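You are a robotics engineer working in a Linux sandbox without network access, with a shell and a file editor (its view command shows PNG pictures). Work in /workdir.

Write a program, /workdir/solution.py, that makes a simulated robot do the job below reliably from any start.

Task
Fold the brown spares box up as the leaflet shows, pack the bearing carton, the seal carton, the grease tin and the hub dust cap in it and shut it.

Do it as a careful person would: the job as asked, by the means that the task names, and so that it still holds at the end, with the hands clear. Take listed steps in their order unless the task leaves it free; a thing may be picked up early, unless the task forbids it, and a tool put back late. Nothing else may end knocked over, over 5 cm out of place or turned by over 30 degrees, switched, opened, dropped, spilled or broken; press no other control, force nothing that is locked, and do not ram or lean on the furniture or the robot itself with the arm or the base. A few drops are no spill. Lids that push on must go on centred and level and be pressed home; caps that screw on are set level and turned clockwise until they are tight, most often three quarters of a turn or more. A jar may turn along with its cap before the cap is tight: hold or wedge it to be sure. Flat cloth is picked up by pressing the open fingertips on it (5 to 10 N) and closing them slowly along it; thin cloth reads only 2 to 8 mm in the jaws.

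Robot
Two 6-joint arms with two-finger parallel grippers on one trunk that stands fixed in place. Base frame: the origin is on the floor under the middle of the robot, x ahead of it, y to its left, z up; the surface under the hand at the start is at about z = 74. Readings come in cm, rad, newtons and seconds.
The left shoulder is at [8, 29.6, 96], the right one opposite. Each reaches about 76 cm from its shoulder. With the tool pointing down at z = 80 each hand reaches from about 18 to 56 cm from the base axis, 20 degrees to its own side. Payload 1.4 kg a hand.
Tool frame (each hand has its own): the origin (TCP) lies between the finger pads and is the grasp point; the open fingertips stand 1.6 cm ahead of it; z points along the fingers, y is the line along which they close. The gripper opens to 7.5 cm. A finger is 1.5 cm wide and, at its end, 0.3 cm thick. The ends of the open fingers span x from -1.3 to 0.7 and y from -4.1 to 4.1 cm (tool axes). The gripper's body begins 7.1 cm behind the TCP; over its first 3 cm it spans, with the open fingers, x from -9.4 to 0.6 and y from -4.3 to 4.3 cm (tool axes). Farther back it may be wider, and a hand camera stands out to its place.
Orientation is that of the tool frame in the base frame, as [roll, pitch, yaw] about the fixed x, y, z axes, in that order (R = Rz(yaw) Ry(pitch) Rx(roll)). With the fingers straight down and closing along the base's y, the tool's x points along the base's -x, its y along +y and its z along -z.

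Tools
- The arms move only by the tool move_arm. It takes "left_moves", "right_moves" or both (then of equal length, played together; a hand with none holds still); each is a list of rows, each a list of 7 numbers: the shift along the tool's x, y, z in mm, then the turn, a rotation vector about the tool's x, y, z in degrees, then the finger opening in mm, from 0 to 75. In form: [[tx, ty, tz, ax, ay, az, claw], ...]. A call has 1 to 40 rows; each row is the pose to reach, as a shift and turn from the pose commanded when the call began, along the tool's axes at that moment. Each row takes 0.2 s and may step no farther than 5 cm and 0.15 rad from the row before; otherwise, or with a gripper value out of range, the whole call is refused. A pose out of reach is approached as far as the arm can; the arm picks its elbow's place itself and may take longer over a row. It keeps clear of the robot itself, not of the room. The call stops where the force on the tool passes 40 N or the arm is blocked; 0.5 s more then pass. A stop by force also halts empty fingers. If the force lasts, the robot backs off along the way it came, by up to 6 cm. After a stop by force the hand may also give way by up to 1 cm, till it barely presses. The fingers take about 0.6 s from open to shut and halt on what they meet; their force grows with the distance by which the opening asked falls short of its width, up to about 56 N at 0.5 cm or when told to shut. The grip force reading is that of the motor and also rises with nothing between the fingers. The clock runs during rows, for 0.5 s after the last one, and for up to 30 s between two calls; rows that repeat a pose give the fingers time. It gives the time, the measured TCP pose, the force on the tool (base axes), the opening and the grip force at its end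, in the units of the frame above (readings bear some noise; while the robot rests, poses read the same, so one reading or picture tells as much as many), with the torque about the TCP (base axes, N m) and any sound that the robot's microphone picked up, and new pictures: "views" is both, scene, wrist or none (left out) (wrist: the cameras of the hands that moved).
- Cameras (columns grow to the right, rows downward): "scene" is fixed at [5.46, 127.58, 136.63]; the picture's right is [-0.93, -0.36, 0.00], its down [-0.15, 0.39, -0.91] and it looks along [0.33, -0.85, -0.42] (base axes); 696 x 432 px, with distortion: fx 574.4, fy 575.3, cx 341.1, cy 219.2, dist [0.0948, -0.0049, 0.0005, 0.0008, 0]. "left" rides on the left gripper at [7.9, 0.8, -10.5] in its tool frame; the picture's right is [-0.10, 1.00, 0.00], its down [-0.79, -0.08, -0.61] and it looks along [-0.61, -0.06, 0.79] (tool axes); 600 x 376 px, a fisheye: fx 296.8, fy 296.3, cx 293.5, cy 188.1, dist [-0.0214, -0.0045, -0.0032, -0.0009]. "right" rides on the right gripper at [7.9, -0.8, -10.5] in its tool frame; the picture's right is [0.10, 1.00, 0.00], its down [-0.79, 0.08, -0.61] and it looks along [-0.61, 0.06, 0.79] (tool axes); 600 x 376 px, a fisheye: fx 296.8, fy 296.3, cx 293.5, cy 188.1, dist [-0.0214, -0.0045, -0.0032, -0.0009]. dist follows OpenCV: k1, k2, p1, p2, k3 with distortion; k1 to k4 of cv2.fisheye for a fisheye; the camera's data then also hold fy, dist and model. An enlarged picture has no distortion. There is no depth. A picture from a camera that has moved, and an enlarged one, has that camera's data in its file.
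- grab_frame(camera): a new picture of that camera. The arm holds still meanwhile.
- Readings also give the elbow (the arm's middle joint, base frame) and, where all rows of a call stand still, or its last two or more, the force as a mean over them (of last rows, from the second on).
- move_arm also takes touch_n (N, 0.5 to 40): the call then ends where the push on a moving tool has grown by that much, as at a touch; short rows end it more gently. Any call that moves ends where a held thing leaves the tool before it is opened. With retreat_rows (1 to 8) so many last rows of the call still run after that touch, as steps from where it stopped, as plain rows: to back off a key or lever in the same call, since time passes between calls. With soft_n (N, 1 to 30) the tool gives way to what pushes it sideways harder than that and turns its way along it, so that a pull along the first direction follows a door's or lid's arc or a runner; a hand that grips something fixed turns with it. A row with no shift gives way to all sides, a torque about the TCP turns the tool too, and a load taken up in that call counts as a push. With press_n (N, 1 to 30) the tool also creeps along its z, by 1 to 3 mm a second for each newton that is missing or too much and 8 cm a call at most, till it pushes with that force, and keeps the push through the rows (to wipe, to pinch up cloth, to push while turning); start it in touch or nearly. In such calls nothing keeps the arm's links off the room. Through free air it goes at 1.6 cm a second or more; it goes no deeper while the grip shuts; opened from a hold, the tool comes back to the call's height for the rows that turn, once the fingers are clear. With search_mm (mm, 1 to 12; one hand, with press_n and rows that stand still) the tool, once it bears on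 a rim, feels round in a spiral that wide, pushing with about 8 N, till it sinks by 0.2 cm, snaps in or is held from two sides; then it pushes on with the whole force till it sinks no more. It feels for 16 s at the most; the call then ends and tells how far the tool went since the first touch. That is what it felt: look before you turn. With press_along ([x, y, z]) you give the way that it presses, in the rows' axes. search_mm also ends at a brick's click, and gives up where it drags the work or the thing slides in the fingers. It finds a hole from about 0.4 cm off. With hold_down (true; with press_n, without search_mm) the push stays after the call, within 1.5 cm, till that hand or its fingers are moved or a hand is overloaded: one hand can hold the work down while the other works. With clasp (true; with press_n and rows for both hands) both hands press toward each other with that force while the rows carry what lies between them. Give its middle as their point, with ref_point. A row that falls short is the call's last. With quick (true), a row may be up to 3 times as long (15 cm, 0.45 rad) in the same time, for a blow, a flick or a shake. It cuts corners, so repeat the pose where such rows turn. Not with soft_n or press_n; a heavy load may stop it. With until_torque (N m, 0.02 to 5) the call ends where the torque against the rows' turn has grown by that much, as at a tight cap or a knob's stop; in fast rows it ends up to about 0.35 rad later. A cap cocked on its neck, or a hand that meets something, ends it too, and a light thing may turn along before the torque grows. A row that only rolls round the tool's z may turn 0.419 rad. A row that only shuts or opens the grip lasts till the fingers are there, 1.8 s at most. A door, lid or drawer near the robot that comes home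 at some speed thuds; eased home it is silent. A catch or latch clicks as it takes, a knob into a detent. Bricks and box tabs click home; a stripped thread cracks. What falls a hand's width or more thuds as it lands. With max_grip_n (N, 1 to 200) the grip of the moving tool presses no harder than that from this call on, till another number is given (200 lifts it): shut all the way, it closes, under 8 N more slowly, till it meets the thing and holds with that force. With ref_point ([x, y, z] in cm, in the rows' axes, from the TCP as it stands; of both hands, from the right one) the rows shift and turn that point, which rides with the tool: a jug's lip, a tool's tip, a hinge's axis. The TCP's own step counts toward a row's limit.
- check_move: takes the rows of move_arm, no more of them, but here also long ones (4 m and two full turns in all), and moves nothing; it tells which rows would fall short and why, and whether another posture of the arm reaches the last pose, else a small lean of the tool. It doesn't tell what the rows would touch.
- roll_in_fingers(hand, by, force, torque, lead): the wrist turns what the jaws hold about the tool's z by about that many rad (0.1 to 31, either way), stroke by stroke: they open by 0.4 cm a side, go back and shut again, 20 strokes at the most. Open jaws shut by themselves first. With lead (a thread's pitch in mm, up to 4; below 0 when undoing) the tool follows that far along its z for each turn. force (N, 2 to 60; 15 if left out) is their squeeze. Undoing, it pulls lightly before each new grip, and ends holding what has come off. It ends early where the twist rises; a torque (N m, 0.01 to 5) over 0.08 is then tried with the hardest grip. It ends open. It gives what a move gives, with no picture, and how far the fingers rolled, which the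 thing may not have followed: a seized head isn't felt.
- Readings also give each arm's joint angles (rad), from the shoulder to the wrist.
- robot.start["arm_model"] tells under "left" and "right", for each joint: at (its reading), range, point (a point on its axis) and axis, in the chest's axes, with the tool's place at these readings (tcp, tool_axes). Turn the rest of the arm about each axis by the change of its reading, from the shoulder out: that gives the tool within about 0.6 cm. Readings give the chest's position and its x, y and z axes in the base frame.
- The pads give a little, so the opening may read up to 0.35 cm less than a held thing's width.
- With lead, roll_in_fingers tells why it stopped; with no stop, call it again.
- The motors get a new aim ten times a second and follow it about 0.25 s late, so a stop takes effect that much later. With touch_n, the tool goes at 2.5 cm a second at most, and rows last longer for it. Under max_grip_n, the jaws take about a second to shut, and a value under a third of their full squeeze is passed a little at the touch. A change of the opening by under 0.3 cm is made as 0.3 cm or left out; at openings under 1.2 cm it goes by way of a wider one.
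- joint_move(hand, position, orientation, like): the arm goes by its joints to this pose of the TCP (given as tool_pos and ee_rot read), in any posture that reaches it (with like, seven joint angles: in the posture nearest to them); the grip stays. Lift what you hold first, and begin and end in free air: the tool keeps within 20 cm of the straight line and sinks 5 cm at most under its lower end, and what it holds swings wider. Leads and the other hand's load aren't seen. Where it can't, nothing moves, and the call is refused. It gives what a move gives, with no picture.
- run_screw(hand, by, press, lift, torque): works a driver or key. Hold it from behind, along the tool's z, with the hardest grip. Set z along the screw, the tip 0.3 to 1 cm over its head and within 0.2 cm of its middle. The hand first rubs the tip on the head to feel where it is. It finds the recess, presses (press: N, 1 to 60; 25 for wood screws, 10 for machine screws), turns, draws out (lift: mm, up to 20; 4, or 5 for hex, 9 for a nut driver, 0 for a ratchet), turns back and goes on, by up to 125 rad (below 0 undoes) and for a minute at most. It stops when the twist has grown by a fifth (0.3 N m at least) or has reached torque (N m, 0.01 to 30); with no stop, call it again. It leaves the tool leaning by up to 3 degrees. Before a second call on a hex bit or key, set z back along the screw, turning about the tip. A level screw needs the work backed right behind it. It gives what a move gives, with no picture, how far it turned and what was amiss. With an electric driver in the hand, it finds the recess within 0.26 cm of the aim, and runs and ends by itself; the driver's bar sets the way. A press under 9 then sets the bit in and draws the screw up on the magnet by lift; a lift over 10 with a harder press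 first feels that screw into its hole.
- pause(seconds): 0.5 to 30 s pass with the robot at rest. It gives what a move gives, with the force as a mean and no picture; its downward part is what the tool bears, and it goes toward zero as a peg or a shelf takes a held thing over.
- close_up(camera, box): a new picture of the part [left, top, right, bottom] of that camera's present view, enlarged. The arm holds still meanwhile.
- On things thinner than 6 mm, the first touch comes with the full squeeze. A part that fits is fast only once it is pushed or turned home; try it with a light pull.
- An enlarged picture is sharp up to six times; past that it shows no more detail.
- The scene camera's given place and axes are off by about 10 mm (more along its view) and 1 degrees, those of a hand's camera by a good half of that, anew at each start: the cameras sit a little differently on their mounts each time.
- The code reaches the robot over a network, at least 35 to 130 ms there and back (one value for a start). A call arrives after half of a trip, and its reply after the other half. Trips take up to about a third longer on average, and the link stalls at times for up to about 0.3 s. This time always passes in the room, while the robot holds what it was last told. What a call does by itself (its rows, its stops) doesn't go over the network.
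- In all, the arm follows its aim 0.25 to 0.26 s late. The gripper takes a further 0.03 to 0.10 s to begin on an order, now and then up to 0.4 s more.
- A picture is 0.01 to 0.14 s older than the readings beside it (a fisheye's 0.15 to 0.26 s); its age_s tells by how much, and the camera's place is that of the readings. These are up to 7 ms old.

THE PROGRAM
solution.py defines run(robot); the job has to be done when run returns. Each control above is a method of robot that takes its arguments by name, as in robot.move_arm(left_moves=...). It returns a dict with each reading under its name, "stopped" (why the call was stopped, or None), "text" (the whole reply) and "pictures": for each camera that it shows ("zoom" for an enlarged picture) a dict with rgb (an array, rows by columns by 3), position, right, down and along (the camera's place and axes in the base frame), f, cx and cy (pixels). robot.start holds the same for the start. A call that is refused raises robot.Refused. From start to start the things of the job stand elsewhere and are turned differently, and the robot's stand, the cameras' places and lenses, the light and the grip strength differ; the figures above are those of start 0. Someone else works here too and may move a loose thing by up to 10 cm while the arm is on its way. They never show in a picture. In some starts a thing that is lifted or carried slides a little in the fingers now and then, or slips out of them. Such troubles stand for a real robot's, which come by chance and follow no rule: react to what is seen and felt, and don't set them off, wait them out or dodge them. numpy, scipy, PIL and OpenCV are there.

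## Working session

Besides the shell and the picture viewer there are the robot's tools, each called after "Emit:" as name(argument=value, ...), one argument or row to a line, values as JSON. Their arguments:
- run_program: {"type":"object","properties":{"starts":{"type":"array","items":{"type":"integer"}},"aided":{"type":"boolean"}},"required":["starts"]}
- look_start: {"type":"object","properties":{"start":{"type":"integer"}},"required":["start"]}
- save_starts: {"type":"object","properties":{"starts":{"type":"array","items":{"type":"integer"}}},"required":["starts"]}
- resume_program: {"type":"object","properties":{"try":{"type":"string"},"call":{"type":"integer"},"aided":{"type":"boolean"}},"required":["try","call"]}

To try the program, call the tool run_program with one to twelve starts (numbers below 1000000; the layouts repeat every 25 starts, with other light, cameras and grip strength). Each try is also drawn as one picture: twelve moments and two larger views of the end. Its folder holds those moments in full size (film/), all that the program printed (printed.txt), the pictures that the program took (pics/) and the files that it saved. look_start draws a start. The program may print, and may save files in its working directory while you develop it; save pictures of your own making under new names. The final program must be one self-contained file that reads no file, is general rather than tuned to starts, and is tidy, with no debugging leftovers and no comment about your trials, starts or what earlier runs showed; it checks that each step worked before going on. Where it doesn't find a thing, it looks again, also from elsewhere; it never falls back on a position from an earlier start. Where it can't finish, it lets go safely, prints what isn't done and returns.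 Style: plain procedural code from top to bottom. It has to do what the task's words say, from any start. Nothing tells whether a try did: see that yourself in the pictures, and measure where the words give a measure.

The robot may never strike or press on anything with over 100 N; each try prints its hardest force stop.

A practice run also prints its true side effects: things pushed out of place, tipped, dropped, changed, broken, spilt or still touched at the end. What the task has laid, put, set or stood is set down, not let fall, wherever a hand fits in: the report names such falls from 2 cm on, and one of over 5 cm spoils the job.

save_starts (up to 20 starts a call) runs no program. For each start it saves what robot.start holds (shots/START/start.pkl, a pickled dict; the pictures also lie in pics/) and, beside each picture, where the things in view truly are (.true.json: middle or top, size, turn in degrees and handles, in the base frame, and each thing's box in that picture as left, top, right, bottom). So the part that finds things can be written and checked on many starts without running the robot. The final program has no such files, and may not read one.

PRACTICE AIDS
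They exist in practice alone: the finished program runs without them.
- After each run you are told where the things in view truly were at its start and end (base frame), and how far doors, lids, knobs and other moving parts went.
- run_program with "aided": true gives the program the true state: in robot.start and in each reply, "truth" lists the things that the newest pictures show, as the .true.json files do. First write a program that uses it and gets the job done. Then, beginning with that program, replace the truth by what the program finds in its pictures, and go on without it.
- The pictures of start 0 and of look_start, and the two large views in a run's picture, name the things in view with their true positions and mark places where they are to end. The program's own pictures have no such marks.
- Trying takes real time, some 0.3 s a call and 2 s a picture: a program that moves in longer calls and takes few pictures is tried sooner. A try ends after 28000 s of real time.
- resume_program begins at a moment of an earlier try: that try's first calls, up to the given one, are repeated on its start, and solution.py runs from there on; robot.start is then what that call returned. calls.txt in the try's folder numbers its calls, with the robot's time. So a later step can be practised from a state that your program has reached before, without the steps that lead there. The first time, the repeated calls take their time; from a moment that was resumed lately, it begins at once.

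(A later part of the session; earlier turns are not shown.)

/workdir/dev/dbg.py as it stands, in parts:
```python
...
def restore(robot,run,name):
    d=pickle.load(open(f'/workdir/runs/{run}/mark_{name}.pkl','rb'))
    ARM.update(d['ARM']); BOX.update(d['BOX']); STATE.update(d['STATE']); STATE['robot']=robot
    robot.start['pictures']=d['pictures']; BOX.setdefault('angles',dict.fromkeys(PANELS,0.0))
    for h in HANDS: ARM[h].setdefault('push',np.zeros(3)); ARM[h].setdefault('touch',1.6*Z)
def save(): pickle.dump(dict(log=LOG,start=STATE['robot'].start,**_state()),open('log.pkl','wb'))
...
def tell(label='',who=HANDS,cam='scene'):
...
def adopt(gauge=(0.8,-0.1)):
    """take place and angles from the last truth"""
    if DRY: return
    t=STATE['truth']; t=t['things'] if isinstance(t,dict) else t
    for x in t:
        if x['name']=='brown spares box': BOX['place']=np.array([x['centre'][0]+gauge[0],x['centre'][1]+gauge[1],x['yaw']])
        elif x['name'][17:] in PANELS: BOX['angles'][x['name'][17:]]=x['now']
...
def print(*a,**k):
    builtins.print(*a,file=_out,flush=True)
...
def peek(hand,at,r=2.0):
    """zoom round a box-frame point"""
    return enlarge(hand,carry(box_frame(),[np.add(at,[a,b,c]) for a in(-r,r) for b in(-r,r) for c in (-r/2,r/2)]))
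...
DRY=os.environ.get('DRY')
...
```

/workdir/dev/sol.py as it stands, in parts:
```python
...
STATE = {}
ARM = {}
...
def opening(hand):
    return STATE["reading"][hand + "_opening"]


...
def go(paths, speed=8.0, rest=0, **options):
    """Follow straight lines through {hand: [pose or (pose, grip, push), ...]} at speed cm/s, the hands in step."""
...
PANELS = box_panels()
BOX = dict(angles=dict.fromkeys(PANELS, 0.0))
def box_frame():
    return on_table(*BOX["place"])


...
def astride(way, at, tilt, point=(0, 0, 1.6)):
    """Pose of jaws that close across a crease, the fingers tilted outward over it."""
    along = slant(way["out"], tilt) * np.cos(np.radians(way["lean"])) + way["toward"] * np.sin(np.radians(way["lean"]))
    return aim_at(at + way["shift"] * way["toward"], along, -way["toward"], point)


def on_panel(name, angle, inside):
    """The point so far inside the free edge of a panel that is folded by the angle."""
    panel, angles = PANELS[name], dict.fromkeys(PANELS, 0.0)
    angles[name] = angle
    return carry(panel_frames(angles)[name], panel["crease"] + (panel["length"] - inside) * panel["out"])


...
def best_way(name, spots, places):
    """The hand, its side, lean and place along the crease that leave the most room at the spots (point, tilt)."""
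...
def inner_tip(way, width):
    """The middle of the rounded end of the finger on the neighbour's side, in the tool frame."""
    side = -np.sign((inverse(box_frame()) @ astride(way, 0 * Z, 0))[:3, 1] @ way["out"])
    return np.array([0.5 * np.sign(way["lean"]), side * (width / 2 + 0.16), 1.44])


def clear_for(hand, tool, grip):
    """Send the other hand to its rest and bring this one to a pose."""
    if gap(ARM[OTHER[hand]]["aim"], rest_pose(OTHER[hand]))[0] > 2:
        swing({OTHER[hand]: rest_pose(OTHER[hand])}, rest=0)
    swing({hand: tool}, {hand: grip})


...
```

```bash
cd /workdir; cat src/c_act.py; cat dev/dbg.py dev/e2.py dev/build.sh dev/dry
```

```text
# ---------------------------------------------------------------- hand poses in the box frame

# Balls (x, y, z, radius) that hold the hand behind its fingers, in the tool frame.
HAND_BALLS = np.array([(x, y, -7.8, 1.3) for x in (-0.8, -4.4, -8) for y in (-4, 4)] +
                      [(-8.4, 0, -5.2, 1.5), (-4.4, 0, -10, 3), (-4.4, 0, -16.6, 3.8), (4, 0, -11, 1.8), (8.3, 0, -11.5, 1.8)])


def aim_at(at, along, camera, point=(0, 0, 1.6)):
    """Pose of a tool that points along a way, its camera to one side and its point at a place (all box frame)."""
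    z = unit(along)
    x = unit(camera - np.dot(camera, z) * z)
    return box_frame() @ pose(at, np.column_stack([x, np.cross(z, x), z])) @ pose(-np.asarray(point, float))


def slant(toward, degrees):
    """A way that leans from straight down toward a level way."""
    return np.sin(np.radians(degrees)) * unit(toward) - np.cos(np.radians(degrees)) * Z


def raised(tool, height):
    return pose(height * Z) @ tool


def backed(tool, distance):
    return tool @ pose(-distance * Z)


def box_rims(skip=()):
    """Points along the edges of the panels, in the base frame."""
    frames, points = panel_frames(BOX["angles"]), []
    for name, panel in PANELS.items():
        if name not in skip:
            corners = carry(box_frame() @ frames[name], panel["corners"])
            for a, b in zip(corners, np.roll(corners, 1, 0)):
                points += list(np.linspace(a, b, int(np.linalg.norm(b - a) / 1.5) + 1, endpoint=False))
    return np.array(points)


def room(hand, tool, rims):
    """How well a pose suits an arm: the least of its margins to joint ends, the robot's body, the table and the box."""
    q = joint_angles(hand, tool @ ARM[hand]["warp"])
    centres, radii = carry(tool, HAND_BALLS[:, :3]), HAND_BALLS[:, 3]
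    link = about(Z, -SIDE[hand] * np.degrees(q[0])) @ about(Y, np.degrees(sum(q[1:4]))) @ Z
    centres, radii = np.vstack([centres, centres[8] - 7.4 * link]), np.r_[radii, 3.5]
    body = np.hypot(np.maximum(centres[:, 0] - 15.5, 0), np.maximum(centres[:, 2] - 89.5, 0)) - radii
    box = np.linalg.norm(centres[:, None] - rims, axis=2).min(1) - radii
    return min(25 * (slack(q) - 0.05), body.min() - 2, 5 * (np.min(centres[:, 2] - radii) - TABLE - 0.4), 4 * (box.min() - 0.4))


# ---------------------------------------------------------------- folding a panel whose neighbour lies on the table

def astride(way, at, tilt, point=(0, 0, 1.6)):
    """Pose of jaws that close across a crease, the fingers tilted outward over it."""
    along = slant(way["out"], tilt) * np.cos(np.radians(way["lean"])) + way["toward"] * np.sin(np.radians(way["lean"]))
    return aim_at(at + way["shift"] * way["toward"], along, -way["toward"], point)


def on_panel(name, angle, inside):
    """The point so far inside the free edge of a panel that is folded by the angle."""
    panel, angles = PANELS[name], dict.fromkeys(PANELS, 0.0)
    angles[name] = angle
    return carry(panel_frames(angles)[name], panel["crease"] + (panel["length"] - inside) * panel["out"])


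def fold_angle(name):
    return BOX["angles"][name] + (BOX["angles"]["wall top"] if name == "inner wall" else 0)


def best_way(name, spots, places):
    """The hand, its side, lean and place along the crease that leave the most room at the spots (point, tilt)."""
    out, home, best = PANELS[name]["out"], box_frame(), dict(margin=-99)
    shifts = [on_table(*place) @ inverse(home) for place in places]
    rims = [carry(shift, box_rims(skip=(name,))) for shift in shifts]
    span = 4 if name.endswith("side") else 2
    for hand, toward, lean, shift in product(HANDS, (np.cross(out, Z), np.cross(Z, out)), (0, 10, 20, 30, -10, -20), (0, span, -span)):
        way = dict(hand=hand, out=out, toward=toward, lean=lean, shift=shift)
        cost, margin = 0.04 * abs(lean) + 0.1 * abs(shift), 5
        for (at, tilt), i in product(spots, range(len(places))):
            if margin - cost > best["margin"]:
                margin = min(margin, room(hand, shifts[i] @ astride(way, at, tilt), rims[i]))
        if margin - cost > best["margin"]:
            best = dict(way, margin=margin - cost)
    return best


def way_to_fold(name, place):
    crease, out, length = (PANELS[name][key] for key in ("crease", "out", "length"))
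    spots = [(on_panel(name, 20, 1) + 5 * Z, -22), (on_panel(name, 20, 1), -22), (on_panel(name, 0, 3.5), -5)]
    if name == "inner wall":
        return best_way(name, spots + [(on_panel(name, 140, 2), 50)], [place])
    return best_way(name, spots + [(on_panel(name, 46, length / 2), 46), (crease - (length - 1) * out + 1.3 * Z, 42),
                                   (crease - 2 * out + 7 * Z, 0)], [place])


def inner_tip(way, width):
    """The middle of the rounded end of the finger on the neighbour's side, in the tool frame."""
    side = -np.sign((inverse(box_frame()) @ astride(way, 0 * Z, 0))[:3, 1] @ way["out"])
    return np.array([0.5 * np.sign(way["lean"]), side * (width / 2 + 0.16), 1.44])


def clear_for(hand, tool, grip):
    """Send the other hand to its rest and bring this one to a pose."""
    if gap(ARM[OTHER[hand]]["aim"], rest_pose(OTHER[hand]))[0] > 2:
        swing({OTHER[hand]: rest_pose(OTHER[hand])}, rest=0)
    swing({hand: tool}, {hand: grip})


def pinch_up(name, way):
    """Press one fingertip on the neighbour, close the other on the panel's edge and tilt the hand, which lifts the edge."""
    hand, out, edge = way["hand"], way["out"], on_panel(name, 0, 0)

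    def at(height, tilt, width, inside):
        return astride(way, edge - (inside + 0.16) * out + (height + 0.01) * Z, tilt, inner_tip(way, width))

    clear_for(hand, at(8, -5, 7.5, 7.0), 75)
    ARM[hand]["touch"] = inner_tip(way, 5)
    go({hand: [at(1.5, -5, 7.5, 7.0)]})
    go({hand: [at(0.6, -4.5, 7.5, 7.0), (at(0.5, -4, 7.5, 7.0), 75, -22 * Z)]}, speed=3, rest=1)
    ARM[hand]["touch"] = inner_tip(way, 7)
    go({hand: [(at(0.3 + max(0, -tilt - 2.5) * 0.12, tilt, width, width - 0.2), 10 * width - 3)
               for tilt, width in ((-4, 7.2), (-3, 7.0), (-2, 6.8), (-1, 6.7))]}, speed=4, rest=2, max_grip_n=16)
    for tilt in (4, 12, 20, 33, 46):
        width = opening(hand)
        ARM[hand]["touch"] = inner_tip(way, width)
        go({hand: [(at(0.3, tilt, width, width - 0.06 + 0.008 * tilt), 0)]}, speed=4)
        if tilt in (4, 20, 46): tell(f"t{tilt}", hand)  # dev
        if opening(hand) < PANELS[name]["length"] - 1.2:
            break
    inside = width + 0.3
    go({hand: [(at(0.3, tilt, width, inside), 10 * width, -8 * Z), (at(0.3, tilt, 7.5, inside), 75),
               (at(0.4, tilt, 7.5, inside), 75, 0 * Z), at(4, tilt, 7.5, inside + 1)]}, speed=6)
    ARM[hand]["touch"] = 1.6 * Z


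def grip_and_bend(name, way, most):
    """Take a lifted panel by its faces, bend it to the angle most and let it back to where it stays."""
    hand, begin, depth = way["hand"], fold_angle(name), 2.0
    first, stays, press = max(begin - 90, -22), 0.6 * most - 4, -6 * Z

    def at(angle):
        tilt = max(angle - 90, first)
        across = depth * np.sin(np.radians(90 + tilt - angle))
        return astride(way, on_panel(name, angle, depth) + across / 2 * slant(way["out"], 90 + tilt), tilt)

    tool, width = at(begin), 10 * depth * np.sin(np.radians(90 + first - begin))
    clear_for(hand, raised(backed(tool, 2.5), 3), width + 16)
    go({hand: [backed(tool, 2.5), tool]}, speed=5, rest=1)
    go({hand: [(tool, width + 3), (tool, 0, press / 2)]}, speed=4, rest=1, max_grip_n=20)
    tell("closed", hand)  # dev
    go({hand: [(at(angle), 0, press) for angle in np.linspace(begin, 90 + first, 7)[1:]]}, speed=4, max_grip_n=200)
    go({hand: [at(angle) for angle in np.linspace(90 + first, most, 10)[1:]]}, speed=7, rest=1)
    tell("most", hand)  # dev
    last = max(stays + 8, 90 + first)
    go({hand: [at(angle) for angle in np.linspace(most, last, 7)[1:]] +
        [(at(last), 0, 0 * Z), (at(last), 35), at(last), backed(at(last), 4)]}, speed=8)


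def press_flat(name, way, most):
    """With one fingertip on the neighbour, draw a standing panel over with the other finger and press it down."""
    hand, out = way["hand"], way["out"]
    crease, length = PANELS[name]["crease"], PANELS[name]["length"]
    inside = length + 0.6

    def at(height, tilt, width, inside=inside):
        return astride(way, crease - (inside + 0.16) * out + (height + 0.01) * Z, tilt, inner_tip(way, width))

    def jaws(angle):
        along, back = np.array([np.cos(np.radians(angle)), np.sin(np.radians(angle))]), np.array([inside + 0.16, -0.31])
        normal = along[::-1] * [1, -1]
        edge, touch = back + length * along + 0.15 * normal, back + (length - 1.4) * along + 0.31 * normal
        tilt = min(np.degrees(np.arctan2(touch[1], touch[0])), 0.9 * (angle - 80))
        closing = np.array([np.cos(np.radians(tilt)), np.sin(np.radians(tilt))])
        width = min(max(edge @ closing - 0.16, touch @ closing - 0.32), 7.5)
        return at(0.3, tilt, width), 10 * width

    start = min(inside, 6.6 - length * np.cos(np.radians(fold_angle(name))))
    clear_for(hand, at(length + 2.5, 0, 7.5, start), 75)
    ARM[hand]["touch"] = inner_tip(way, 0.5)
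    go({hand: [at(length - 2, 0, 7.5, start), at(1.5, 0, 7.5), at(0.3, 2, 7.5), (at(0.3, 2, 7.5), 75, -18 * Z)]}, speed=5)
    tell("down", hand)  # dev
    go({hand: [jaws(angle) for angle in np.linspace(90, most, 15)]}, speed=5, rest=2, max_grip_n=200)
    tell("flat", hand)  # dev
    go({hand: [jaws(angle) for angle in np.linspace(most, 95, 10)] + [(at(0.3, 2, 7.5), 75), (at(0.3, 2, 7.5), 75, 0 * Z),
               at(2, 0, 7.5, inside - 1.5), at(length + 2.5, 0, 7.5, inside - 1.5)]}, speed=7)
    ARM[hand]["touch"] = 1.6 * Z


def move_box(goal):
    """Take a standing panel and slide the box along the table to a place."""
    begin = BOX["place"].copy()
    change = np.r_[goal[:2] - begin[:2], wrap(goal[2] - begin[2])]
    places = [begin + share * change for share in np.linspace(0, 1, 9)]
    ways = []
    for name in ("right side", "left side", "inner wall"):
        if fold_angle(name) > 55 and BOX["angles"]["front wall"] < 10 or name != "inner wall" and fold_angle(name) > 55:
            spot = (on_panel(name, fold_angle(name), 2), fold_angle(name) - 90)
            ways.append((best_way(name, [spot, (spot[0] + 5 * Z, spot[1])], places[::4]), spot))
    way, spot = max(ways, key=lambda entry: entry[0]["margin"])
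    hand, tool = way["hand"], astride(way, *spot)
    print("move", way, spot)  # dev
    clear_for(hand, raised(backed(tool, 3.5), 2), 35)
    go({hand: [backed(tool, 3.5), tool, (tool, 0)]}, speed=6, rest=2, max_grip_n=200)
    path = [on_table(*place) @ inverse(box_frame()) @ tool for place in places]
    go({hand: [raised(tool, 0.15) for tool in path] + path[-1:]}, speed=9, rest=2)
    tell("moved", hand)  # dev
    go({hand: [(path[-1], 30), backed(path[-1], 5)]})
    BOX["place"] = places[-1]

# ---- development hooks
import pickle, time
LOG=[]
_call=call
def call(name,**a):
    r=_call(name,**a)
    STATE['n']=STATE.get('n',0)+1
    LOG.append(dict(n=STATE['n'],name=name,args=a,r=r,aim={h:ARM[h]['aim'] for h in HANDS},cmd={h:ARM[h]['command'] for h in HANDS},tool={h:tool_now(h) for h in HANDS},cams={c:camera_now(c) for c in ('scene',)+HANDS} if 'mount' in ARM['right'] else None,box=pickle.loads(pickle.dumps(BOX))))
    return r
def _state():
    return dict(ARM=ARM,BOX=BOX,STATE={k:v for k,v in STATE.items() if k!='robot'},pictures=STATE['robot'].start['pictures'])
def mark(name):
    pickle.dump(_state(),open(f'mark_{name}.pkl','wb')); print('MARK',name,'call',STATE['n'],'t',STATE['reading']['time_s'])
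def restore(robot,run,name):
    d=pickle.load(open(f'/workdir/runs/{run}/mark_{name}.pkl','rb'))
    ARM.update(d['ARM']); BOX.update(d['BOX']); STATE.update(d['STATE']); STATE['robot']=robot
    robot.start['pictures']=d['pictures']; BOX.setdefault('angles',dict.fromkeys(PANELS,0.0))
    for h in HANDS: ARM[h].setdefault('push',np.zeros(3)); ARM[h].setdefault('touch',1.6*Z)
def save(): pickle.dump(dict(log=LOG,start=STATE['robot'].start,**_state()),open('log.pkl','wb'))
SHORT={'right front ear':'RFe','left front ear':'LFe','right back ear':'RBe','left back ear':'LBe','right side':'R','left side':'L','front wall':'F','wall top':'top','inner wall':'inn','back wall':'B','lid':'lid','lid flap':'flap','left lid wing':'Lw','right lid wing':'Rw'}
def truth_line(r):
    t=r.get('truth') or []
    if isinstance(t,dict): t=t['things']
    o=[]
    for x in t:
        if x['name']=='brown spares box': o.insert(0,f"box {x['centre'][0]},{x['centre'][1]},{x['yaw']:.0f}"+(f" tilt {x['tilt']}" if x['tilt'] else ''))
        elif x['name'][17:] in SHORT and abs(x['now'])>1.5: o.append(f"{SHORT[x['name'][17:]]}={x['now']:.0f}")
    return ' '.join(o)
def tell(label='',who=HANDS,cam='scene'):
    r=call('grab_frame',camera=cam); R=STATE['reading']
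    F=inverse(box_frame()); f=lambda v:np.round(v,1).tolist()
    def one(h):
        q=read_joints(h); tau=STIFFNESS*(joint_angles(h,ARM[h]['command'])-q); w=np.array([1/.5,1/1.4,1/.9,1/.12,1/.09,1/.09])
        force=np.linalg.lstsq(leverage(h,q,ARM[h]['touch'])*w[:,None],tau*w,rcond=None)[0]
        T=F@tool_now(h)
        g=lambda v,n:' '.join(f'{x:.{n}f}' for x in v)
        return f"{h[0]} tip({g(carry(T,ARM[h]['touch']),2)}) rot({g(np.degrees(turn_vector(T[:3,:3]@(F@ARM[h]['aim'])[:3,:3].T)),0)}) F({g(F[:3,:3]@force,0)}) o{R[h+'_opening']} g{R[h+'_finger_force']:.0f}"
    STATE['truth']=r.get('truth')
    print(f"[{STATE['n']}] {label}: {truth_line(r)} |",*[one(h) for h in HANDS if h in who and tool_now(h)[2,3]<92])
    return r

def adopt(gauge=(0.8,-0.1)):
    """take place and angles from the last truth"""
    if DRY: return
    t=STATE['truth']; t=t['things'] if isinstance(t,dict) else t
    for x in t:
        if x['name']=='brown spares box': BOX['place']=np.array([x['centre'][0]+gauge[0],x['centre'][1]+gauge[1],x['yaw']])
        elif x['name'][17:] in PANELS: BOX['angles'][x['name'][17:]]=x['now']
import builtins
_out=open('out.txt','w')
def print(*a,**k):
    builtins.print(*a,file=_out,flush=True)
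_play=play
def play(tracks,**o):
    ok=_play(tracks,**o)
    if not ok and STATE.get('strict',True): raise Failed('cut short')
    return ok
def peek(hand,at,r=2.0):
    """zoom round a box-frame point"""
    return enlarge(hand,carry(box_frame(),[np.add(at,[a,b,c]) for a in(-r,r) for b in(-r,r) for c in (-r/2,r/2)]))
import os,sys
sys.path.insert(0,'/workdir/dev')
import coll
DRY=os.environ.get('DRY')
def audit(tracks):
    n=max(map(len,tracks.values())); worst={}
    def note(k,v):
        if v<worst.get(k[0],(1e9,))[0]: worst[k[0]]=(round(float(v),2),k[1])
    for i in range(0,n):
        c={}
        for h in HANDS:
            q,g=(tracks[h][min(i,len(tracks[h])-1)][:2] if h in tracks else (ARM[h]['q'],ARM[h]['grip']))
            c[h]=a=coll.capsules(globals(),h,q,g/10)
            if h in tracks:
                m=np.minimum(q-JOINT_RANGE[:,0],JOINT_RANGE[:,1]-q); note(('slack',f'{h[0]} J{m.argmin()+1} row{i}/{n}'),m.min())
                d=coll.platform(a); note(('body',f'{h[0]} {coll.NAMES[a[3][d.argmin()]]} row{i}/{n}'),d.min())
                w=true_tool(h,q,0)@inverse(chain(h,q)[0]); d=np.minimum(carry(w,a[0])[:,2],carry(w,a[1])[:,2])-a[2]-TABLE; d[a[3]==0]=99
                note(('table',f'{h[0]} {coll.NAMES[a[3][d.argmin()]]} row{i}/{n}'),d.min())
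        d=coll.arm_arm(c['left'],c['right']); a,b=np.unravel_index(d.argmin(),d.shape)
        note(('arms',f"{coll.NAMES[c['left'][3][a]]}-{coll.NAMES[c['right'][3][b]]} row{i}/{n}"),d.min())
    bad={k:v for k,v in worst.items() if v[0]<dict(slack=0.08,body=3,table=0.5,arms=3)[k]}
    if bad:
        f=sys._getframe(1); where=[]
        while f:
            if f.f_code.co_name not in('play','go','swing','<module>','audit') and 'solution' in f.f_code.co_filename: where.append(f'{f.f_code.co_name}:{f.f_lineno}')
            f=f.f_back
        print('  ! '+' '.join(where[:2]),bad)
_play2=play
def play(tracks,**o):
    if DRY: audit(tracks)
    return _play2(tracks,**o)
if DRY:
    print=builtins.print
    def call(name,**a):
        R=dict(STATE['reading'],stopped=None,text='')
        for h in HANDS:
            T=chain(h,ARM[h]['q'])[0]
            R.update({h+'_tool_pos':T[:3,3],h+'_ee_rot':Rotation.from_matrix(T[:3,:3]).as_euler('xyz'),h+'_opening':ARM[h]['grip']/10})
        R['time_s']=R['time_s']+0.6+0.2*len(a.get('left_moves') or a.get('right_moves') or [])
        STATE['reading']=R; return R
    tell=peek=snap=mark=save=sight_blank=lambda *a,**k:None
def pinch(name,way,grips,press=22):
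    hand, out, edge = way["hand"], way["out"], on_panel(name, 0, 0)
    def at(height, tilt, width, inside):
        return astride(way, edge - (inside + 0.16) * out + (height + 0.01) * Z, tilt, inner_tip(way, width))
    def see(l,t=0):
        tell(l,hand); peek(hand,on_panel(name,max(t,0)*1.2,0)+way['shift']*way['toward'],1.0)
    clear_for(hand, at(8, -5, 7.5, 7.0), 75)
    ARM[hand]["touch"] = inner_tip(way, 3)
    go({hand: [at(1.5, -5, 7.5, 7.1)]})
    go({hand: [at(0.6, -4.5, 7.5, 7.1), (at(0.4, -3.5, 7.5, 7.1), 75, -press * Z)]}, speed=3, rest=1); see('down')
    go({hand: [(at(0.4, -3.5, 7.1, 7.1), 0)]}, speed=30, rest=5, max_grip_n=grips[0]); see('shut')
    for tilt,g in zip((0,4,8,12,16,22),grips[1:]):
        width = opening(hand)
        ARM[hand]["touch"] = inner_tip(way, width)
        go({hand: [(at(0.3, tilt, width, width - 0.06 + 0.008 * tilt), 0)]}, speed=4,max_grip_n=g)
        see(f"t{tilt}",tilt)
        if opening(hand) < PANELS[name]["length"] - 1.2: break
    inside = width + 0.3
    go({hand: [(at(0.3, tilt, width, inside), 10 * width, -8 * Z), (at(0.3, tilt, 7.5, inside), 75),
               (at(0.4, tilt, 7.5, inside), 75, 0 * Z), at(8, 0, 7.5, inside + 1)]}, speed=6)
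def run(robot):
    restore(robot,'031_start8','a')
    try:
        pinch('left side',dict(hand='right',out=-X,toward=-Y,lean=30,shift=-4),(10,10,13,16,19,22,22))
        tell('',''); adopt()
        pinch('right side',dict(hand='right',out=X,toward=-Y,lean=0,shift=-4),(10,10,13,16,19,22,22))
    finally: save()
#!/bin/bash
# build.sh exp.py  -> solution.py with dev hooks ; build.sh final -> clean
cd /workdir
if [ "$1" = final ]; then cat src/*.py | grep -v "# dev$" > solution.py; else cat src/*.py dev/dbg.py "$1" > solution.py; fi
python3 -m py_compile solution.py && cat src/*.py > dev/sol.py
#!/bin/bash
# dev/dry exp.py : build and dry-run
cd /workdir; dev/build.sh $1 && cd /tmp && DRY=1 python3 -c "
import runpy,types
g=runpy.run_path('/workdir/solution.py'); g['run'](types.SimpleNamespace(start={})); print('dry end t',round(g['run'].__globals__['STATE']['reading']['time_s']))" 2>&1 | uniq | grep -v 'end of its reach' | cut -c1-230 | tail -${2:-25}
```

```bash
cd /workdir; cat > dev/e2.py <<'EOF'
def pinch(name,way,g1,g2,press=24,inward=0,t1=5,zoom=False):
    hand, out, edge = way["hand"], way["out"], on_panel(name, 0, 0)
    O=box_frame()[:3,:3]@out
    def at(height, tilt, width, inside):
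        return astride(way, edge - (inside + 0.16) * out + (height + 0.01) * Z, tilt, inner_tip(way, width))
    def see(l,t=0):
        tell(l,hand)
        if zoom: peek(hand,on_panel(name,max(t,0)*1.2,0)+way['shift']*way['toward'],1.0)
    print(name,g1,g2,press,inward,t1,way['lean'])
    clear_for(hand, at(8, -5, 7.5, 7.0), 75)
    ARM[hand]["touch"] = inner_tip(way, 3)
    go({hand: [at(1.5, -5, 7.5, 7.1)]})
    go({hand: [at(0.6, -4.5, 7.5, 7.1), (at(0.4, -3.5, 7.5, 7.1), 75, -press * Z)]}, speed=3, rest=1)
    go({hand: [(at(0.4, -3.5, 7.1, 7.1), 0)]}, speed=30, rest=5, max_grip_n=g1); see('shut')
    width = opening(hand)
    ARM[hand]["touch"] = inner_tip(way, width)
    go({hand: [(at(0.3, t1, width, width - 0.06), 0)]}, speed=4); see('t1',t1)
    width = opening(hand)
    go({hand: [(at(0.3, t1, width, width - 0.06), 0,-press*Z-inward*O),(at(0.3, 24, width, width), 0)]}, speed=4,max_grip_n=g2); see('t24',24)
    width = opening(hand); tilt=24
    if width>PANELS[name]['length']-1.2:
        tilt=46
        go({hand: [(at(0.3, tilt, width, width+0.3), 0,-press*Z)]}, speed=5,max_grip_n=15); see('t46',46)
    width = opening(hand)
    inside = width + 0.3
    go({hand: [(at(0.3, tilt, width, inside), 10 * width, -8 * Z), (at(0.3, tilt, 7.5, inside), 75),
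               (at(0.4, tilt, 7.5, inside), 75, 0 * Z), at(8, 0, 7.5, inside + 1)]}, speed=6)
    tell('free',''); 
    if not DRY:
        a=dict(BOX['angles']); adopt(); BOX['angles']=a
def run(robot):
    restore(robot,'031_start8','a')
    try:
        pinch('left side',dict(hand='right',out=-X,toward=-Y,lean=30,shift=-4),14,30,22,0)
        pinch('right side',dict(hand='right',out=X,toward=-Y,lean=10,shift=-4),14,30,22,6)
        for name,g1,g2,inw in (('left lid wing',20,24,0),('right lid wing',14,40,0),('lid flap',24,24,6)):
            spots=[(on_panel(name,0,3.5),-5),(on_panel(name,46,2),46)]
            w=best_way(name,spots,[BOX['place']]); print(w['hand'],w['toward'],w['lean'],w['shift'],round(w['margin'],1))
            if w['margin']>0: pinch(name,w,g1,g2,22,inw)
    finally: save()
EOF
dev/dry dev/e2.py; cat dev/o dev/z
```

```text
left side 14 30 22 0 5 30
right side 14 30 22 6 5 10
right [ 0. -1.  0.] 0 0 5.0
left lid wing 20 24 22 0 5 0
right [ 0. -1.  0.] -20 2 0.4
right lid wing 14 40 22 0 5 -20
  ! clear_for:726 pinch:940 {'body': (2.97, 'r tip row11/12')}
  ! pinch:943 run:969 {'body': (2.93, 'r camera row1/8')}
  ! pinch:947 run:969 {'body': (2.17, 'r camera row4/5')}
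  ! pinch:949 run:969 {'body': (2.17, 'r camera row0/7')}
  ! pinch:956 run:969 {'body': (-0.7, 'r tip row9/13')}
right [-1.  0.  0.] -20 2 3.3
lid flap 24 24 22 6 5 -20
  ! clear_for:726 pinch:940 {'body': (-0.1, 'r tip row0/15')}
dry end t 239
#!/bin/bash
for d in $(ls -dt /workdir/runs/* | head -${1:-1} | tac); do echo $d; cut -c1-${W:-300} $d/out.txt; done
#!/usr/bin/env python3
# dev/z [cols] [scale] [first] [last] [kind]: montage of pictures of the last run
import sys,glob,os,pickle,numpy as np,cv2
sys.path.insert(0,'/workdir/dev')
a=sys.argv[1:]+[None]*6
d=max(glob.glob('/workdir/runs/*'),key=os.path.getmtime) if not a[5] else glob.glob('/workdir/runs/'+a[5]+'*')[0]
L=pickle.load(open(d+'/log.pkl','rb'))['log']
cols=int(a[0] or 4); W=int(a[1] or 400); kind=a[4] or 'zoom'
ims=[]
for e in L:
    if not(int(a[2] or 0)<=e['n']<=int(a[3] or 9999)): continue
    for k,p in (e['r'].get('pictures') or {}).items():
        if k in kind.split(','):
            im=p['rgb']; s=min(W/im.shape[1],W*.75/im.shape[0]); im=cv2.resize(im,None,fx=s,fy=s,interpolation=cv2.INTER_AREA)
            im=np.ascontiguousarray(im); cv2.putText(im,str(e['n']),(3,14),0,0.5,(255,255,0),1); ims.append(im)
h=max(i.shape[0] for i in ims); w=max(i.shape[1] for i in ims); rows=(len(ims)+cols-1)//cols
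o=np.zeros((h*rows,w*cols,3),np.uint8)
for k,i in enumerate(ims): o[h*(k//cols):h*(k//cols)+i.shape[0],w*(k%cols):w*(k%cols)+i.shape[1]]=i
cv2.imwrite('/tmp/a.png',o[...,::-1]); print(len(ims),o.shape)
```

```bash
cd /workdir; sed -i "s/(('left lid wing',20,24,0),('right lid wing',14,40,0),('lid flap',24,24,6))/(('left lid wing',20,24,0),('lid flap',24,24,6))/" dev/e2.py; dev/dry dev/e2.py
```

```text
left side 14 30 22 0 5 30
right side 14 30 22 6 5 10
right [ 0. -1.  0.] 0 0 5.0
left lid wing 20 24 22 0 5 0
right [-1.  0.  0.] -20 2 3.3
lid flap 24 24 22 6 5 -20
dry end t 224
```

Emit:
resume_program(
  try="031_start8",
  call=89,
  aided=true,
)

```text
start 8: the program ran to its end; ended at 233 s after 49 calls; force stops 0; side effects: none; picture: runs/033_start8/film.png
truly, at the start (base frame, cm): brown spares box middle [44.7, 5.0, 74.1], turned 176.0 degrees; bearing carton middle [57.9, 33.8, 75.0], turned -130.0 degrees; brown spares box inside top [44.7, 4.8, 74.3], turned 176.0 degrees; seal carton middle [35.3, 32.0, 74.9], turned -110.0 degrees; grease tin middle [41.4, -41.4, 75.1], turned 3.0 degrees; hub dust cap middle [50.4, -45.9, 75.1], turned -155.0 degrees; brown spares box right back ear middle [32.5, -5.9, 74.1], turned to 0.0 degrees (shut 90.0, open 0.0); brown spares box right lid wing middle [32.7, -17.7, 74.1], turned to 0.0 degrees (shut 90.0, open 0.0); brown spares box back wall middle [43.8, -6.8, 74.1], turned to -0.0 degrees (shut 90.0, open 0.0); brown spares box lid middle [43.0, -18.1, 74.1], turned to 0.0 degrees (shut 90.0, open 0.0); brown spares box right side middle [33.4, 5.8, 74.1], turned to 0.0 degrees (shut 90.0, open 0.0); brown spares box lid flap middle [42.2, -28.9, 74.1], turned to 0.0 degrees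 (shut 90.0, open 0.0); brown spares box left lid wing middle [53.2, -19.2, 74.1], turned to 0.0 degrees (shut 90.0, open 0.0); brown spares box left back ear middle [55.1, -7.6, 74.1], turned to 0.0 degrees (shut 90.0, open 0.0); brown spares box right front ear middle [34.3, 17.5, 74.1], turned to -0.0 degrees (shut 90.0, open 0.0); brown spares box left side middle [56.0, 4.1, 74.1], turned to 0.0 degrees (shut 90.0, open 0.0)
truly, at the end (base frame, cm): brown spares box middle [45.7, -3.8, 74.2], turned 144.0 degrees; bearing carton middle [57.9, 33.8, 75.0], turned -130.0 degrees; brown spares box inside top [45.6, -4.0, 74.3], turned 144.0 degrees; seal carton middle [35.3, 32.0, 74.9], turned -110.0 degrees; grease tin middle [41.4, -41.4, 75.1], turned 3.0 degrees; hub dust cap middle [50.4, -45.9, 75.1], turned -155.0 degrees; brown spares box lid flap middle [25.7, -31.2, 74.9], turned to 20.3 degrees (shut 90.0, open 0.0); brown spares box lid middle [32.0, -22.5, 74.1], turned to 0.0 degrees (shut 90.0, open 0.0); brown spares box left lid wing middle [40.1, -28.8, 74.7], turned to 15.9 degrees (shut 90.0, open 0.0); brown spares box right lid wing middle [23.5, -16.8, 74.2], turned to 0.3 degrees (shut 90.0, open 0.0); brown spares box back wall middle [38.7, -13.4, 74.2], turned to -0.0 degrees (shut 90.0, open 0.0); brown spares box left back ear middle [47.9, -20.0, 74.2], turned to 0.3 degrees (shut 90.0, open 0.0); brown spares box right back ear middle [29.6, -6.7, 74.2], turned to 0.5 degrees (shut 90.0, open 0.0); brown spares box left side middle [54.8, -10.5, 74.2], turned to 0.3 degrees (shut 90.0, open 0.0); brown spares box right side middle [36.5, 2.8, 74.2], turned to 0.7 degrees (shut 90.0, open 0.0); brown spares box right front ear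 middle [43.4, 12.3, 74.2], turned to 0.2 degrees (shut 90.0, open 0.0)
truly, parts that move: brown spares box right back ear turns from 90 (shut) to 0 (open) degrees: 0 at the start, 0 to 0.9 on the way, 0.5 at the end; brown spares box right lid wing turns from 90 (shut) to 0 (open) degrees: 0 at the start, 0 to 0.3 on the way, 0.3 at the end; brown spares box back wall turns from 90 (shut) to 0 (open) degrees: -0 at the start, -0.2 to 0.2 on the way, -0 at the end; brown spares box lid turns from 90 (shut) to 0 (open) degrees: 0 at the start, -0.1 to 0.2 on the way, 0 at the end; brown spares box right side turns from 90 (shut) to 0 (open) degrees: 0 at the start, 0 to 7.8 on the way, 0.7 at the end; brown spares box lid flap turns from 90 (shut) to 0 (open) degrees: 0 at the start, 0 to 49.1 on the way, 20.3 at the end; brown spares box left lid wing turns from 90 (shut) to 0 (open) degrees: 0 at the start, 0 to 49.3 on the way, 15.9 at the end; brown spares box left back ear turns from 90 (shut) to 0 (open) degrees: 0 at the start, 0 to 0.3 on the way, 0.3 at the end
```

```bash
cd /workdir; dev/o
```

```text
/workdir/runs/033_start8
left side 14 30 22 0 5 30
[95] shut: box 43.5,-3.4,145 inn=72 | r tip(-8.89 4.39 0.32) rot(1 2 0) F(0 -1 -21) o7.22 g10
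[97] t1: box 43.5,-3.4,145 L=10 inn=72 | r tip(-6.74 4.52 0.27) rot(0 0 -0) F(-0 -1 -23) o7.09 g10
[99] t24: box 43.9,-3.9,145 | r tip(-4.39 4.99 -1.16) rot(3 -2 3) F(0 3 -14) o0.0 g0
[101] free: box 47.8,-5.4,145 inn=72 |
right side 14 30 22 6 5 10
[106] shut: box 47.6,-5.2,145 inn=72 | r tip(9.20 4.28 0.21) rot(1 -2 -0) F(-1 0 -23) o6.78 g10
[108] t1: box 47.6,-5.2,145 R=8 inn=72 | r tip(7.31 4.27 0.26) rot(1 1 -0) F(0 0 -24) o6.77 g9
[110] t24: box 47.8,-5.3,145 | r tip(4.47 4.15 -0.76) rot(-0 5 -0) F(-3 0 -19) o0.0 g4
[112] free: box 45.8,-3.1,145 inn=71 |
right [ 0. -1.  0.] 0 0 5.0
left lid wing 20 24 22 0 5 0
[117] shut: box 45.8,-3.1,145 Lw=4 | r tip(-8.19 24.76 0.47) rot(0 3 0) F(0 -1 -19) o5.78 g12
[119] t1: box 45.8,-3.1,145 Lw=12 | r tip(-7.15 24.79 0.42) rot(-0 1 0) F(0 -1 -18) o4.85 g8
[121] t24: box 45.8,-3.1,145 Lw=28 | r tip(-7.25 24.78 0.03) rot(-1 -0 0) F(1 -1 -15) o4.15 g25
[123] t46: box 45.8,-3.1,145 Lw=49 | r tip(-6.95 25.03 -0.60) rot(1 -1 0) F(-1 0 -21) o4.13 g15
[125] free: box 45.8,-3.1,145 Lw=20 |
right [-1.  0.  0.] -20 0 4.2
lid flap 24 24 22 6 5 -20
[130] shut: box 45.7,-3.3,145 Lw=20 | r tip(0.03 31.69 0.28) rot(2 -0 0) F(2 -1 -23) o6.29 g14
[132] t1: box 45.7,-3.2,145 flap=11 Lw=20 | r tip(0.09 30.43 0.29) rot(1 -0 1) F(2 -0 -24) o5.3 g11
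[134] t24: box 45.7,-3.2,145 flap=28 Lw=20 | r tip(0.16 30.69 -0.13) rot(-0 -0 1) F(-1 -6 -20) o3.93 g20
[136] t46: box 45.7,-3.2,145 flap=49 Lw=20 | r tip(0.23 30.73 -0.64) rot(-1 -1 0) F(-1 0 -21) o3.93 g15
[138] free: box 45.7,-3.8,144 flap=20 Lw=16 |
```

```bash
cd /workdir; cat > dev/e2.py <<'EOF'
def pinch(name,way,g1,g2,short,press=23,inward=0,t1=5,zoom=False):
    hand, out, edge, L = way["hand"], way["out"], on_panel(name, 0, 0), PANELS[name]['length']
    O=box_frame()[:3,:3]@out
    def at(height, tilt, width, inside):
        return astride(way, edge - (inside + 0.16) * out + (height + 0.01) * Z, tilt, inner_tip(way, width))
    def see(l,t=0):
        tell(l,hand)
        if zoom: peek(hand,on_panel(name,max(t,0)*1.2,0)+way['shift']*way['toward'],1.0)
    print(name,g1,g2,short,press,inward,t1,way['lean'])
    w0=L+0.8; ask=10*(L-short)
    clear_for(hand, at(8, -5, w0+0.6, w0), 10*w0+6)
    ARM[hand]["touch"] = inner_tip(way, 3)
    go({hand: [at(1.5, -5, w0+0.6, w0)]})
    go({hand: [at(0.6, -4.5, w0+0.6, w0), (at(0.4, -4, w0+0.6, w0), 10*w0+6, -press * Z)]}, speed=3, rest=1)
    go({hand: [(at(0.4, -4, w0, w0), ask)]}, speed=30, rest=5, max_grip_n=g1); see('shut')
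    width = opening(hand)
    ARM[hand]["touch"] = inner_tip(way, width)
    go({hand: [(at(0.3, t1, width, width - 0.06), ask,-press*Z-inward*O)]}, speed=4); see('t1',t1)
    go({hand: [ARM[hand]['aim']]}, rest=3,max_grip_n=g2); see('hard',t1)
    width = opening(hand)
    ARM[hand]["touch"] = inner_tip(way, width)
    go({hand: [at(0.3, 24, width, width+0.2)]}, speed=4); see('t24',24)
    width = opening(hand); tilt=24
    if STATE['reading'][hand+'_finger_force']>6:
        tilt=46
        go({hand: [(at(0.3, tilt, width, width+0.3), ask,-press*Z)]}, speed=5,max_grip_n=15); see('t46',46)
    width = opening(hand)
    inside = width + 0.3
    go({hand: [(at(0.3, tilt, width, inside), 10 * width, -8 * Z), (at(0.3, tilt, 7.5, inside), 75),
               (at(0.4, tilt, 7.5, inside), 75, 0 * Z), at(8, 0, 7.5, inside + 1)]}, speed=6)
    tell('free',''); 
    if not DRY:
        a=dict(BOX['angles']); adopt(); BOX['angles']=a
def run(robot):
    restore(robot,'031_start8','a'); STATE['strict']=False
    try:
        pinch('left side',dict(hand='right',out=-X,toward=-Y,lean=30,shift=-4),17,32,0.63)
        pinch('right side',dict(hand='right',out=X,toward=-Y,lean=10,shift=-4),17,32,0.63,inward=4)
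        for name,g1,g2,sh in (('left lid wing',17,200,0.63),('lid flap',17,32,0.8)):
            spots=[(on_panel(name,0,3.5),-5),(on_panel(name,46,2),46)]
            w=best_way(name,spots,[BOX['place']]); print(w['hand'],w['toward'],w['lean'],w['shift'],round(w['margin'],1))
            if w['margin']>0: pinch(name,w,g1,g2,sh)
    finally: save()
EOF
dev/dry dev/e2.py
```

```text
left side 17 32 0.63 23 0 5 30
right side 17 32 0.63 23 4 5 10
right [ 0. -1.  0.] 0 0 5.0
left lid wing 17 200 0.63 23 0 5 0
right [-1.  0.  0.] -20 2 3.3
lid flap 17 32 0.8 23 0 5 -20
dry end t 225
```

Emit:
resume_program(
  try="031_start8",
  call=89,
  aided=true,
)

```text
start 8: the program ran to its end; ended at 241 s after 58 calls; force stops 0; side effects: none; picture: runs/034_start8/film.png
truly, at the start (base frame, cm): brown spares box middle [44.7, 5.0, 74.1], turned 176.0 degrees; bearing carton middle [57.9, 33.8, 75.0], turned -130.0 degrees; brown spares box inside top [44.7, 4.8, 74.3], turned 176.0 degrees; seal carton middle [35.3, 32.0, 74.9], turned -110.0 degrees; grease tin middle [41.4, -41.4, 75.1], turned 3.0 degrees; hub dust cap middle [50.4, -45.9, 75.1], turned -155.0 degrees; brown spares box right back ear middle [32.5, -5.9, 74.1], turned to 0.0 degrees (shut 90.0, open 0.0); brown spares box right lid wing middle [32.7, -17.7, 74.1], turned to 0.0 degrees (shut 90.0, open 0.0); brown spares box back wall middle [43.8, -6.8, 74.1], turned to -0.0 degrees (shut 90.0, open 0.0); brown spares box lid middle [43.0, -18.1, 74.1], turned to 0.0 degrees (shut 90.0, open 0.0); brown spares box right side middle [33.4, 5.8, 74.1], turned to 0.0 degrees (shut 90.0, open 0.0); brown spares box lid flap middle [42.2, -28.9, 74.1], turned to 0.0 degrees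 (shut 90.0, open 0.0); brown spares box left lid wing middle [53.2, -19.2, 74.1], turned to 0.0 degrees (shut 90.0, open 0.0); brown spares box left back ear middle [55.1, -7.6, 74.1], turned to 0.0 degrees (shut 90.0, open 0.0); brown spares box right front ear middle [34.3, 17.5, 74.1], turned to -0.0 degrees (shut 90.0, open 0.0); brown spares box left side middle [56.0, 4.1, 74.1], turned to 0.0 degrees (shut 90.0, open 0.0)
truly, at the end (base frame, cm): brown spares box middle [43.0, -3.0, 74.1], turned 144.0 degrees; bearing carton middle [57.9, 33.8, 75.0], turned -130.0 degrees; brown spares box inside top [42.9, -3.2, 74.3], turned 144.0 degrees; seal carton middle [35.3, 32.0, 74.9], turned -110.0 degrees; grease tin middle [41.4, -41.4, 75.1], turned 3.0 degrees; hub dust cap middle [50.4, -45.9, 75.1], turned -155.0 degrees; brown spares box lid flap middle [23.2, -30.5, 74.9], turned to 18.6 degrees (shut 90.0, open 0.0); brown spares box lid middle [29.5, -21.8, 74.1], turned to -0.0 degrees (shut 90.0, open 0.0); brown spares box left lid wing middle [37.6, -28.1, 74.2], turned to 0.2 degrees (shut 90.0, open 0.0); brown spares box right lid wing middle [20.9, -16.1, 74.2], turned to 0.1 degrees (shut 90.0, open 0.0); brown spares box back wall middle [36.1, -12.6, 74.2], turned to 0.0 degrees (shut 90.0, open 0.0); brown spares box left back ear middle [45.3, -19.2, 74.2], turned to 0.4 degrees (shut 90.0, open 0.0); brown spares box right back ear middle [27.0, -6.1, 75.0], turned to 0.7 degrees (shut 90.0, open 0.0); brown spares box right front ear middle [40.7, 13.0, 75.0], turned to 0.2 degrees (shut 90.0, open 0.0); brown spares box left side middle [52.2, -9.6, 74.2], turned to 0.1 degrees (shut 90.0, open 0.0); brown spares box right side middle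 [33.9, 3.5, 74.9], turned to 17.4 degrees (shut 90.0, open 0.0)
truly, parts that move: brown spares box right back ear turns from 90 (shut) to 0 (open) degrees: 0 at the start, 0 to 0.9 on the way, 0.7 at the end; brown spares box right lid wing turns from 90 (shut) to 0 (open) degrees: 0 at the start, 0 to 0.1 on the way, 0.1 at the end; brown spares box back wall turns from 90 (shut) to 0 (open) degrees: -0 at the start, -0.2 to 0.3 on the way, 0 at the end; brown spares box lid turns from 90 (shut) to 0 (open) degrees: 0 at the start, -0.3 to 0.1 on the way, -0 at the end; brown spares box right side turns from 90 (shut) to 0 (open) degrees: 0 at the start, 0 to 46.2 on the way, 17.4 at the end; brown spares box lid flap turns from 90 (shut) to 0 (open) degrees: 0 at the start, 0 to 48.1 on the way, 18.6 at the end; brown spares box left lid wing turns from 90 (shut) to 0 (open) degrees: 0 at the start, 0 to 11.7 on the way, 0.2 at the end; brown spares box left back ear turns from 90 (shut) to 0 (open) degrees: 0 at the start, 0 to 0.4 on the way, 0.4 at the end
```

```bash
cd /workdir; dev/o
```

```text
/workdir/runs/034_start8
left side 17 32 0.63 23 0 5 30
[95] shut: box 43.7,-3.4,145 inn=72 | r tip(-9.71 4.35 0.32) rot(1 2 -0) F(1 -0 -21) o5.73 g11
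[97] t1: box 43.7,-3.4,145 L=9 inn=72 | r tip(-8.54 4.48 0.21) rot(1 1 -1) F(0 -0 -23) o5.08 g14
[99] hard: box 43.7,-3.4,145 L=9 inn=72 | r tip(-8.65 4.52 0.21) rot(1 1 -1) F(0 -0 -22) o4.86 g9
a move was cut short: stopped in row 6 (right hand): the arm was blocked (hand on something outside); the commanded pose is now the measured one
[101] t24: box 43.7,-3.4,145 inn=72 | r tip(-8.86 4.02 0.34) rot(0 0 0) F(0 0 0) o4.67 g0
[103] free: box 43.3,-3.2,145 inn=72 |
right side 17 32 0.63 23 4 5 10
[109] shut: box 43.0,-3.0,145 inn=72 | r tip(9.74 4.31 0.19) rot(0 -2 -0) F(-1 -0 -25) o5.87 g14
[111] t1: box 43.0,-3.0,145 R=8 inn=72 | r tip(8.14 4.29 0.26) rot(1 1 -0) F(-4 0 -25) o5.83 g14
[113] hard: box 43.3,-3.2,145 R=7 inn=72 | r tip(8.26 4.20 0.22) rot(1 0 0) F(-4 0 -25) o4.95 g14
[115] t24: box 43.3,-3.2,145 R=24 inn=72 | r tip(8.42 4.12 0.29) rot(1 2 1) F(-4 -0 -20) o4.9 g18
[117] t46: box 43.3,-3.2,145 R=46 inn=72 | r tip(8.24 4.07 0.20) rot(0 2 1) F(-1 -1 -19) o4.86 g17
[119] free: box 43.1,-3.1,145 R=17 inn=72 |
right [ 0. -1.  0.] 0 0 5.0
left lid wing 17 200 0.63 23 0 5 0
[124] shut: box 43.2,-3.2,145 R=17 | r tip(-8.56 24.93 0.41) rot(1 2 0) F(-0 -1 -21) o5.73 g15
[126] t1: box 43.2,-3.2,145 Lw=12 R=17 | r tip(-7.11 25.00 0.44) rot(0 1 0) F(-0 -1 -20) o5.68 g15
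[128] hard: box 43.1,-2.9,144 R=17 | r tip(-7.07 24.74 0.33) rot(-0 1 0) F(-0 -1 -19) o3.88 g0
[130] t24: box 43.1,-2.9,144 R=17 | r tip(-7.77 24.79 0.28) rot(-1 -2 1) F(0 -0 -18) o3.81 g0
[132] free: box 43.1,-2.9,144 R=17 |
right [-1.  0.  0.] -20 2 2.5
lid flap 17 32 0.8 23 0 5 -20
[137] shut: box 43.0,-3.0,144 R=17 | r tip(-2.04 32.30 0.29) rot(1 -0 -0) F(1 -1 -24) o5.07 g13
[139] t1: box 43.0,-3.0,144 flap=9 R=17 | r tip(-1.95 31.28 0.28) rot(0 -0 0) F(1 0 -23) o4.79 g12
[141] hard: box 43.0,-3.0,144 flap=10 R=17 | r tip(-1.97 31.60 0.30) rot(2 -0 0) F(1 -0 -24) o4.06 g15
[143] t24: box 43.0,-3.0,144 flap=26 R=17 | r tip(-1.97 31.80 0.30) rot(-1 -1 0) F(0 1 -23) o4.05 g15
[145] t46: box 43.0,-3.0,144 flap=48 R=17 | r tip(-1.86 31.44 0.09) rot(-1 -0 0) F(-1 0 -21) o4.01 g13
[147] free: box 43.0,-3.0,144 flap=19 R=17 |
```

```bash
cd /workdir; cat > dev/e2.py <<'EOF'
def pinch(name,way,g1,press=30,inward=8,zoom=False):
    hand, out, edge, L = way["hand"], way["out"], on_panel(name, 0, 0), PANELS[name]['length']
    O=box_frame()[:3,:3]@out
    def at(height, tilt, width, inside):
        return astride(way, edge - (inside + 0.16) * out + (height + 0.01) * Z, tilt, inner_tip(way, width))
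    def see(l,t=0):
        tell(l+f" |F|{np.linalg.norm(STATE['reading'][hand+'_wrist_force']):.0f}",hand)
        if zoom: peek(hand,on_panel(name,max(t,0)*1.2,0)+way['shift']*way['toward'],1.0)
    print(name,g1,press,inward,way['lean'])
    w0=L+1.4; ask=10*(L-0.8)
    clear_for(hand, at(8, -5, w0+0.7, w0), 10*w0+7)
    ARM[hand]["touch"] = inner_tip(way, 3)
    go({hand: [at(1.5, -5, w0+0.7, w0)]})
    go({hand: [at(0.6, -4.5, w0+0.7, w0), (at(0.4, -3.5, w0+0.7, w0), 10*w0+7, -press * Z)]}, speed=3, rest=1)
    go({hand: [(at(0.4, -3.5, w0, w0), ask)]}, speed=30, rest=5, max_grip_n=g1); see('shut')
    width = opening(hand)
    ARM[hand]["touch"] = inner_tip(way, width)
    go({hand: [(at(0.3, 2, width, width - 0.06), ask,-press*Z-inward*O),at(0.3, 10, width, width)]}, speed=4); see('t10',10)
    width = opening(hand)
    go({hand: [at(0.3, 24, width, width+0.2)]}, speed=4); see('t24',24)
    width = opening(hand); tilt=24
    if STATE['reading'][hand+'_finger_force']>6:
        tilt=46
        go({hand: [(at(0.3, tilt, width, width+0.3), ask,-20*Z)]}, speed=5,max_grip_n=15); see('t46',46)
    width = opening(hand)
    inside = width + 0.3
    go({hand: [(at(0.3, tilt, width, inside), 10 * width, -8 * Z), (at(0.3, tilt, 7.5, inside), 75),
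               (at(0.4, tilt, 7.5, inside), 75, 0 * Z), at(8, 0, 7.5, inside + 1)]}, speed=6)
    tell('free',''); 
    if not DRY:
        a=dict(BOX['angles']); adopt(); BOX['angles']=a
def run(robot):
    restore(robot,'031_start8','a'); STATE['strict']=False
    try:
        pinch('right side',dict(hand='right',out=X,toward=-Y,lean=0,shift=-4),20)
        for name,g1 in (('left lid wing',17),('lid flap',20)):
            spots=[(on_panel(name,0,3.5),-5),(on_panel(name,46,2),46)]
            w=best_way(name,spots,[BOX['place']]); print(w['hand'],w['toward'],w['lean'],w['shift'],round(w['margin'],1))
            if w['margin']>0: pinch(name,w,g1)
        pinch('left side',dict(hand='right',out=-X,toward=-Y,lean=30,shift=-4),20,28)
    finally: save()
EOF
dev/dry dev/e2.py
```

```text
right side 20 30 8 0
right [ 0. -1.  0.] 0 0 5.0
left lid wing 17 30 8 0
right [-1.  0.  0.] -20 2 3.3
lid flap 20 30 8 -20
left side 20 28 8 30
dry end t 226
```

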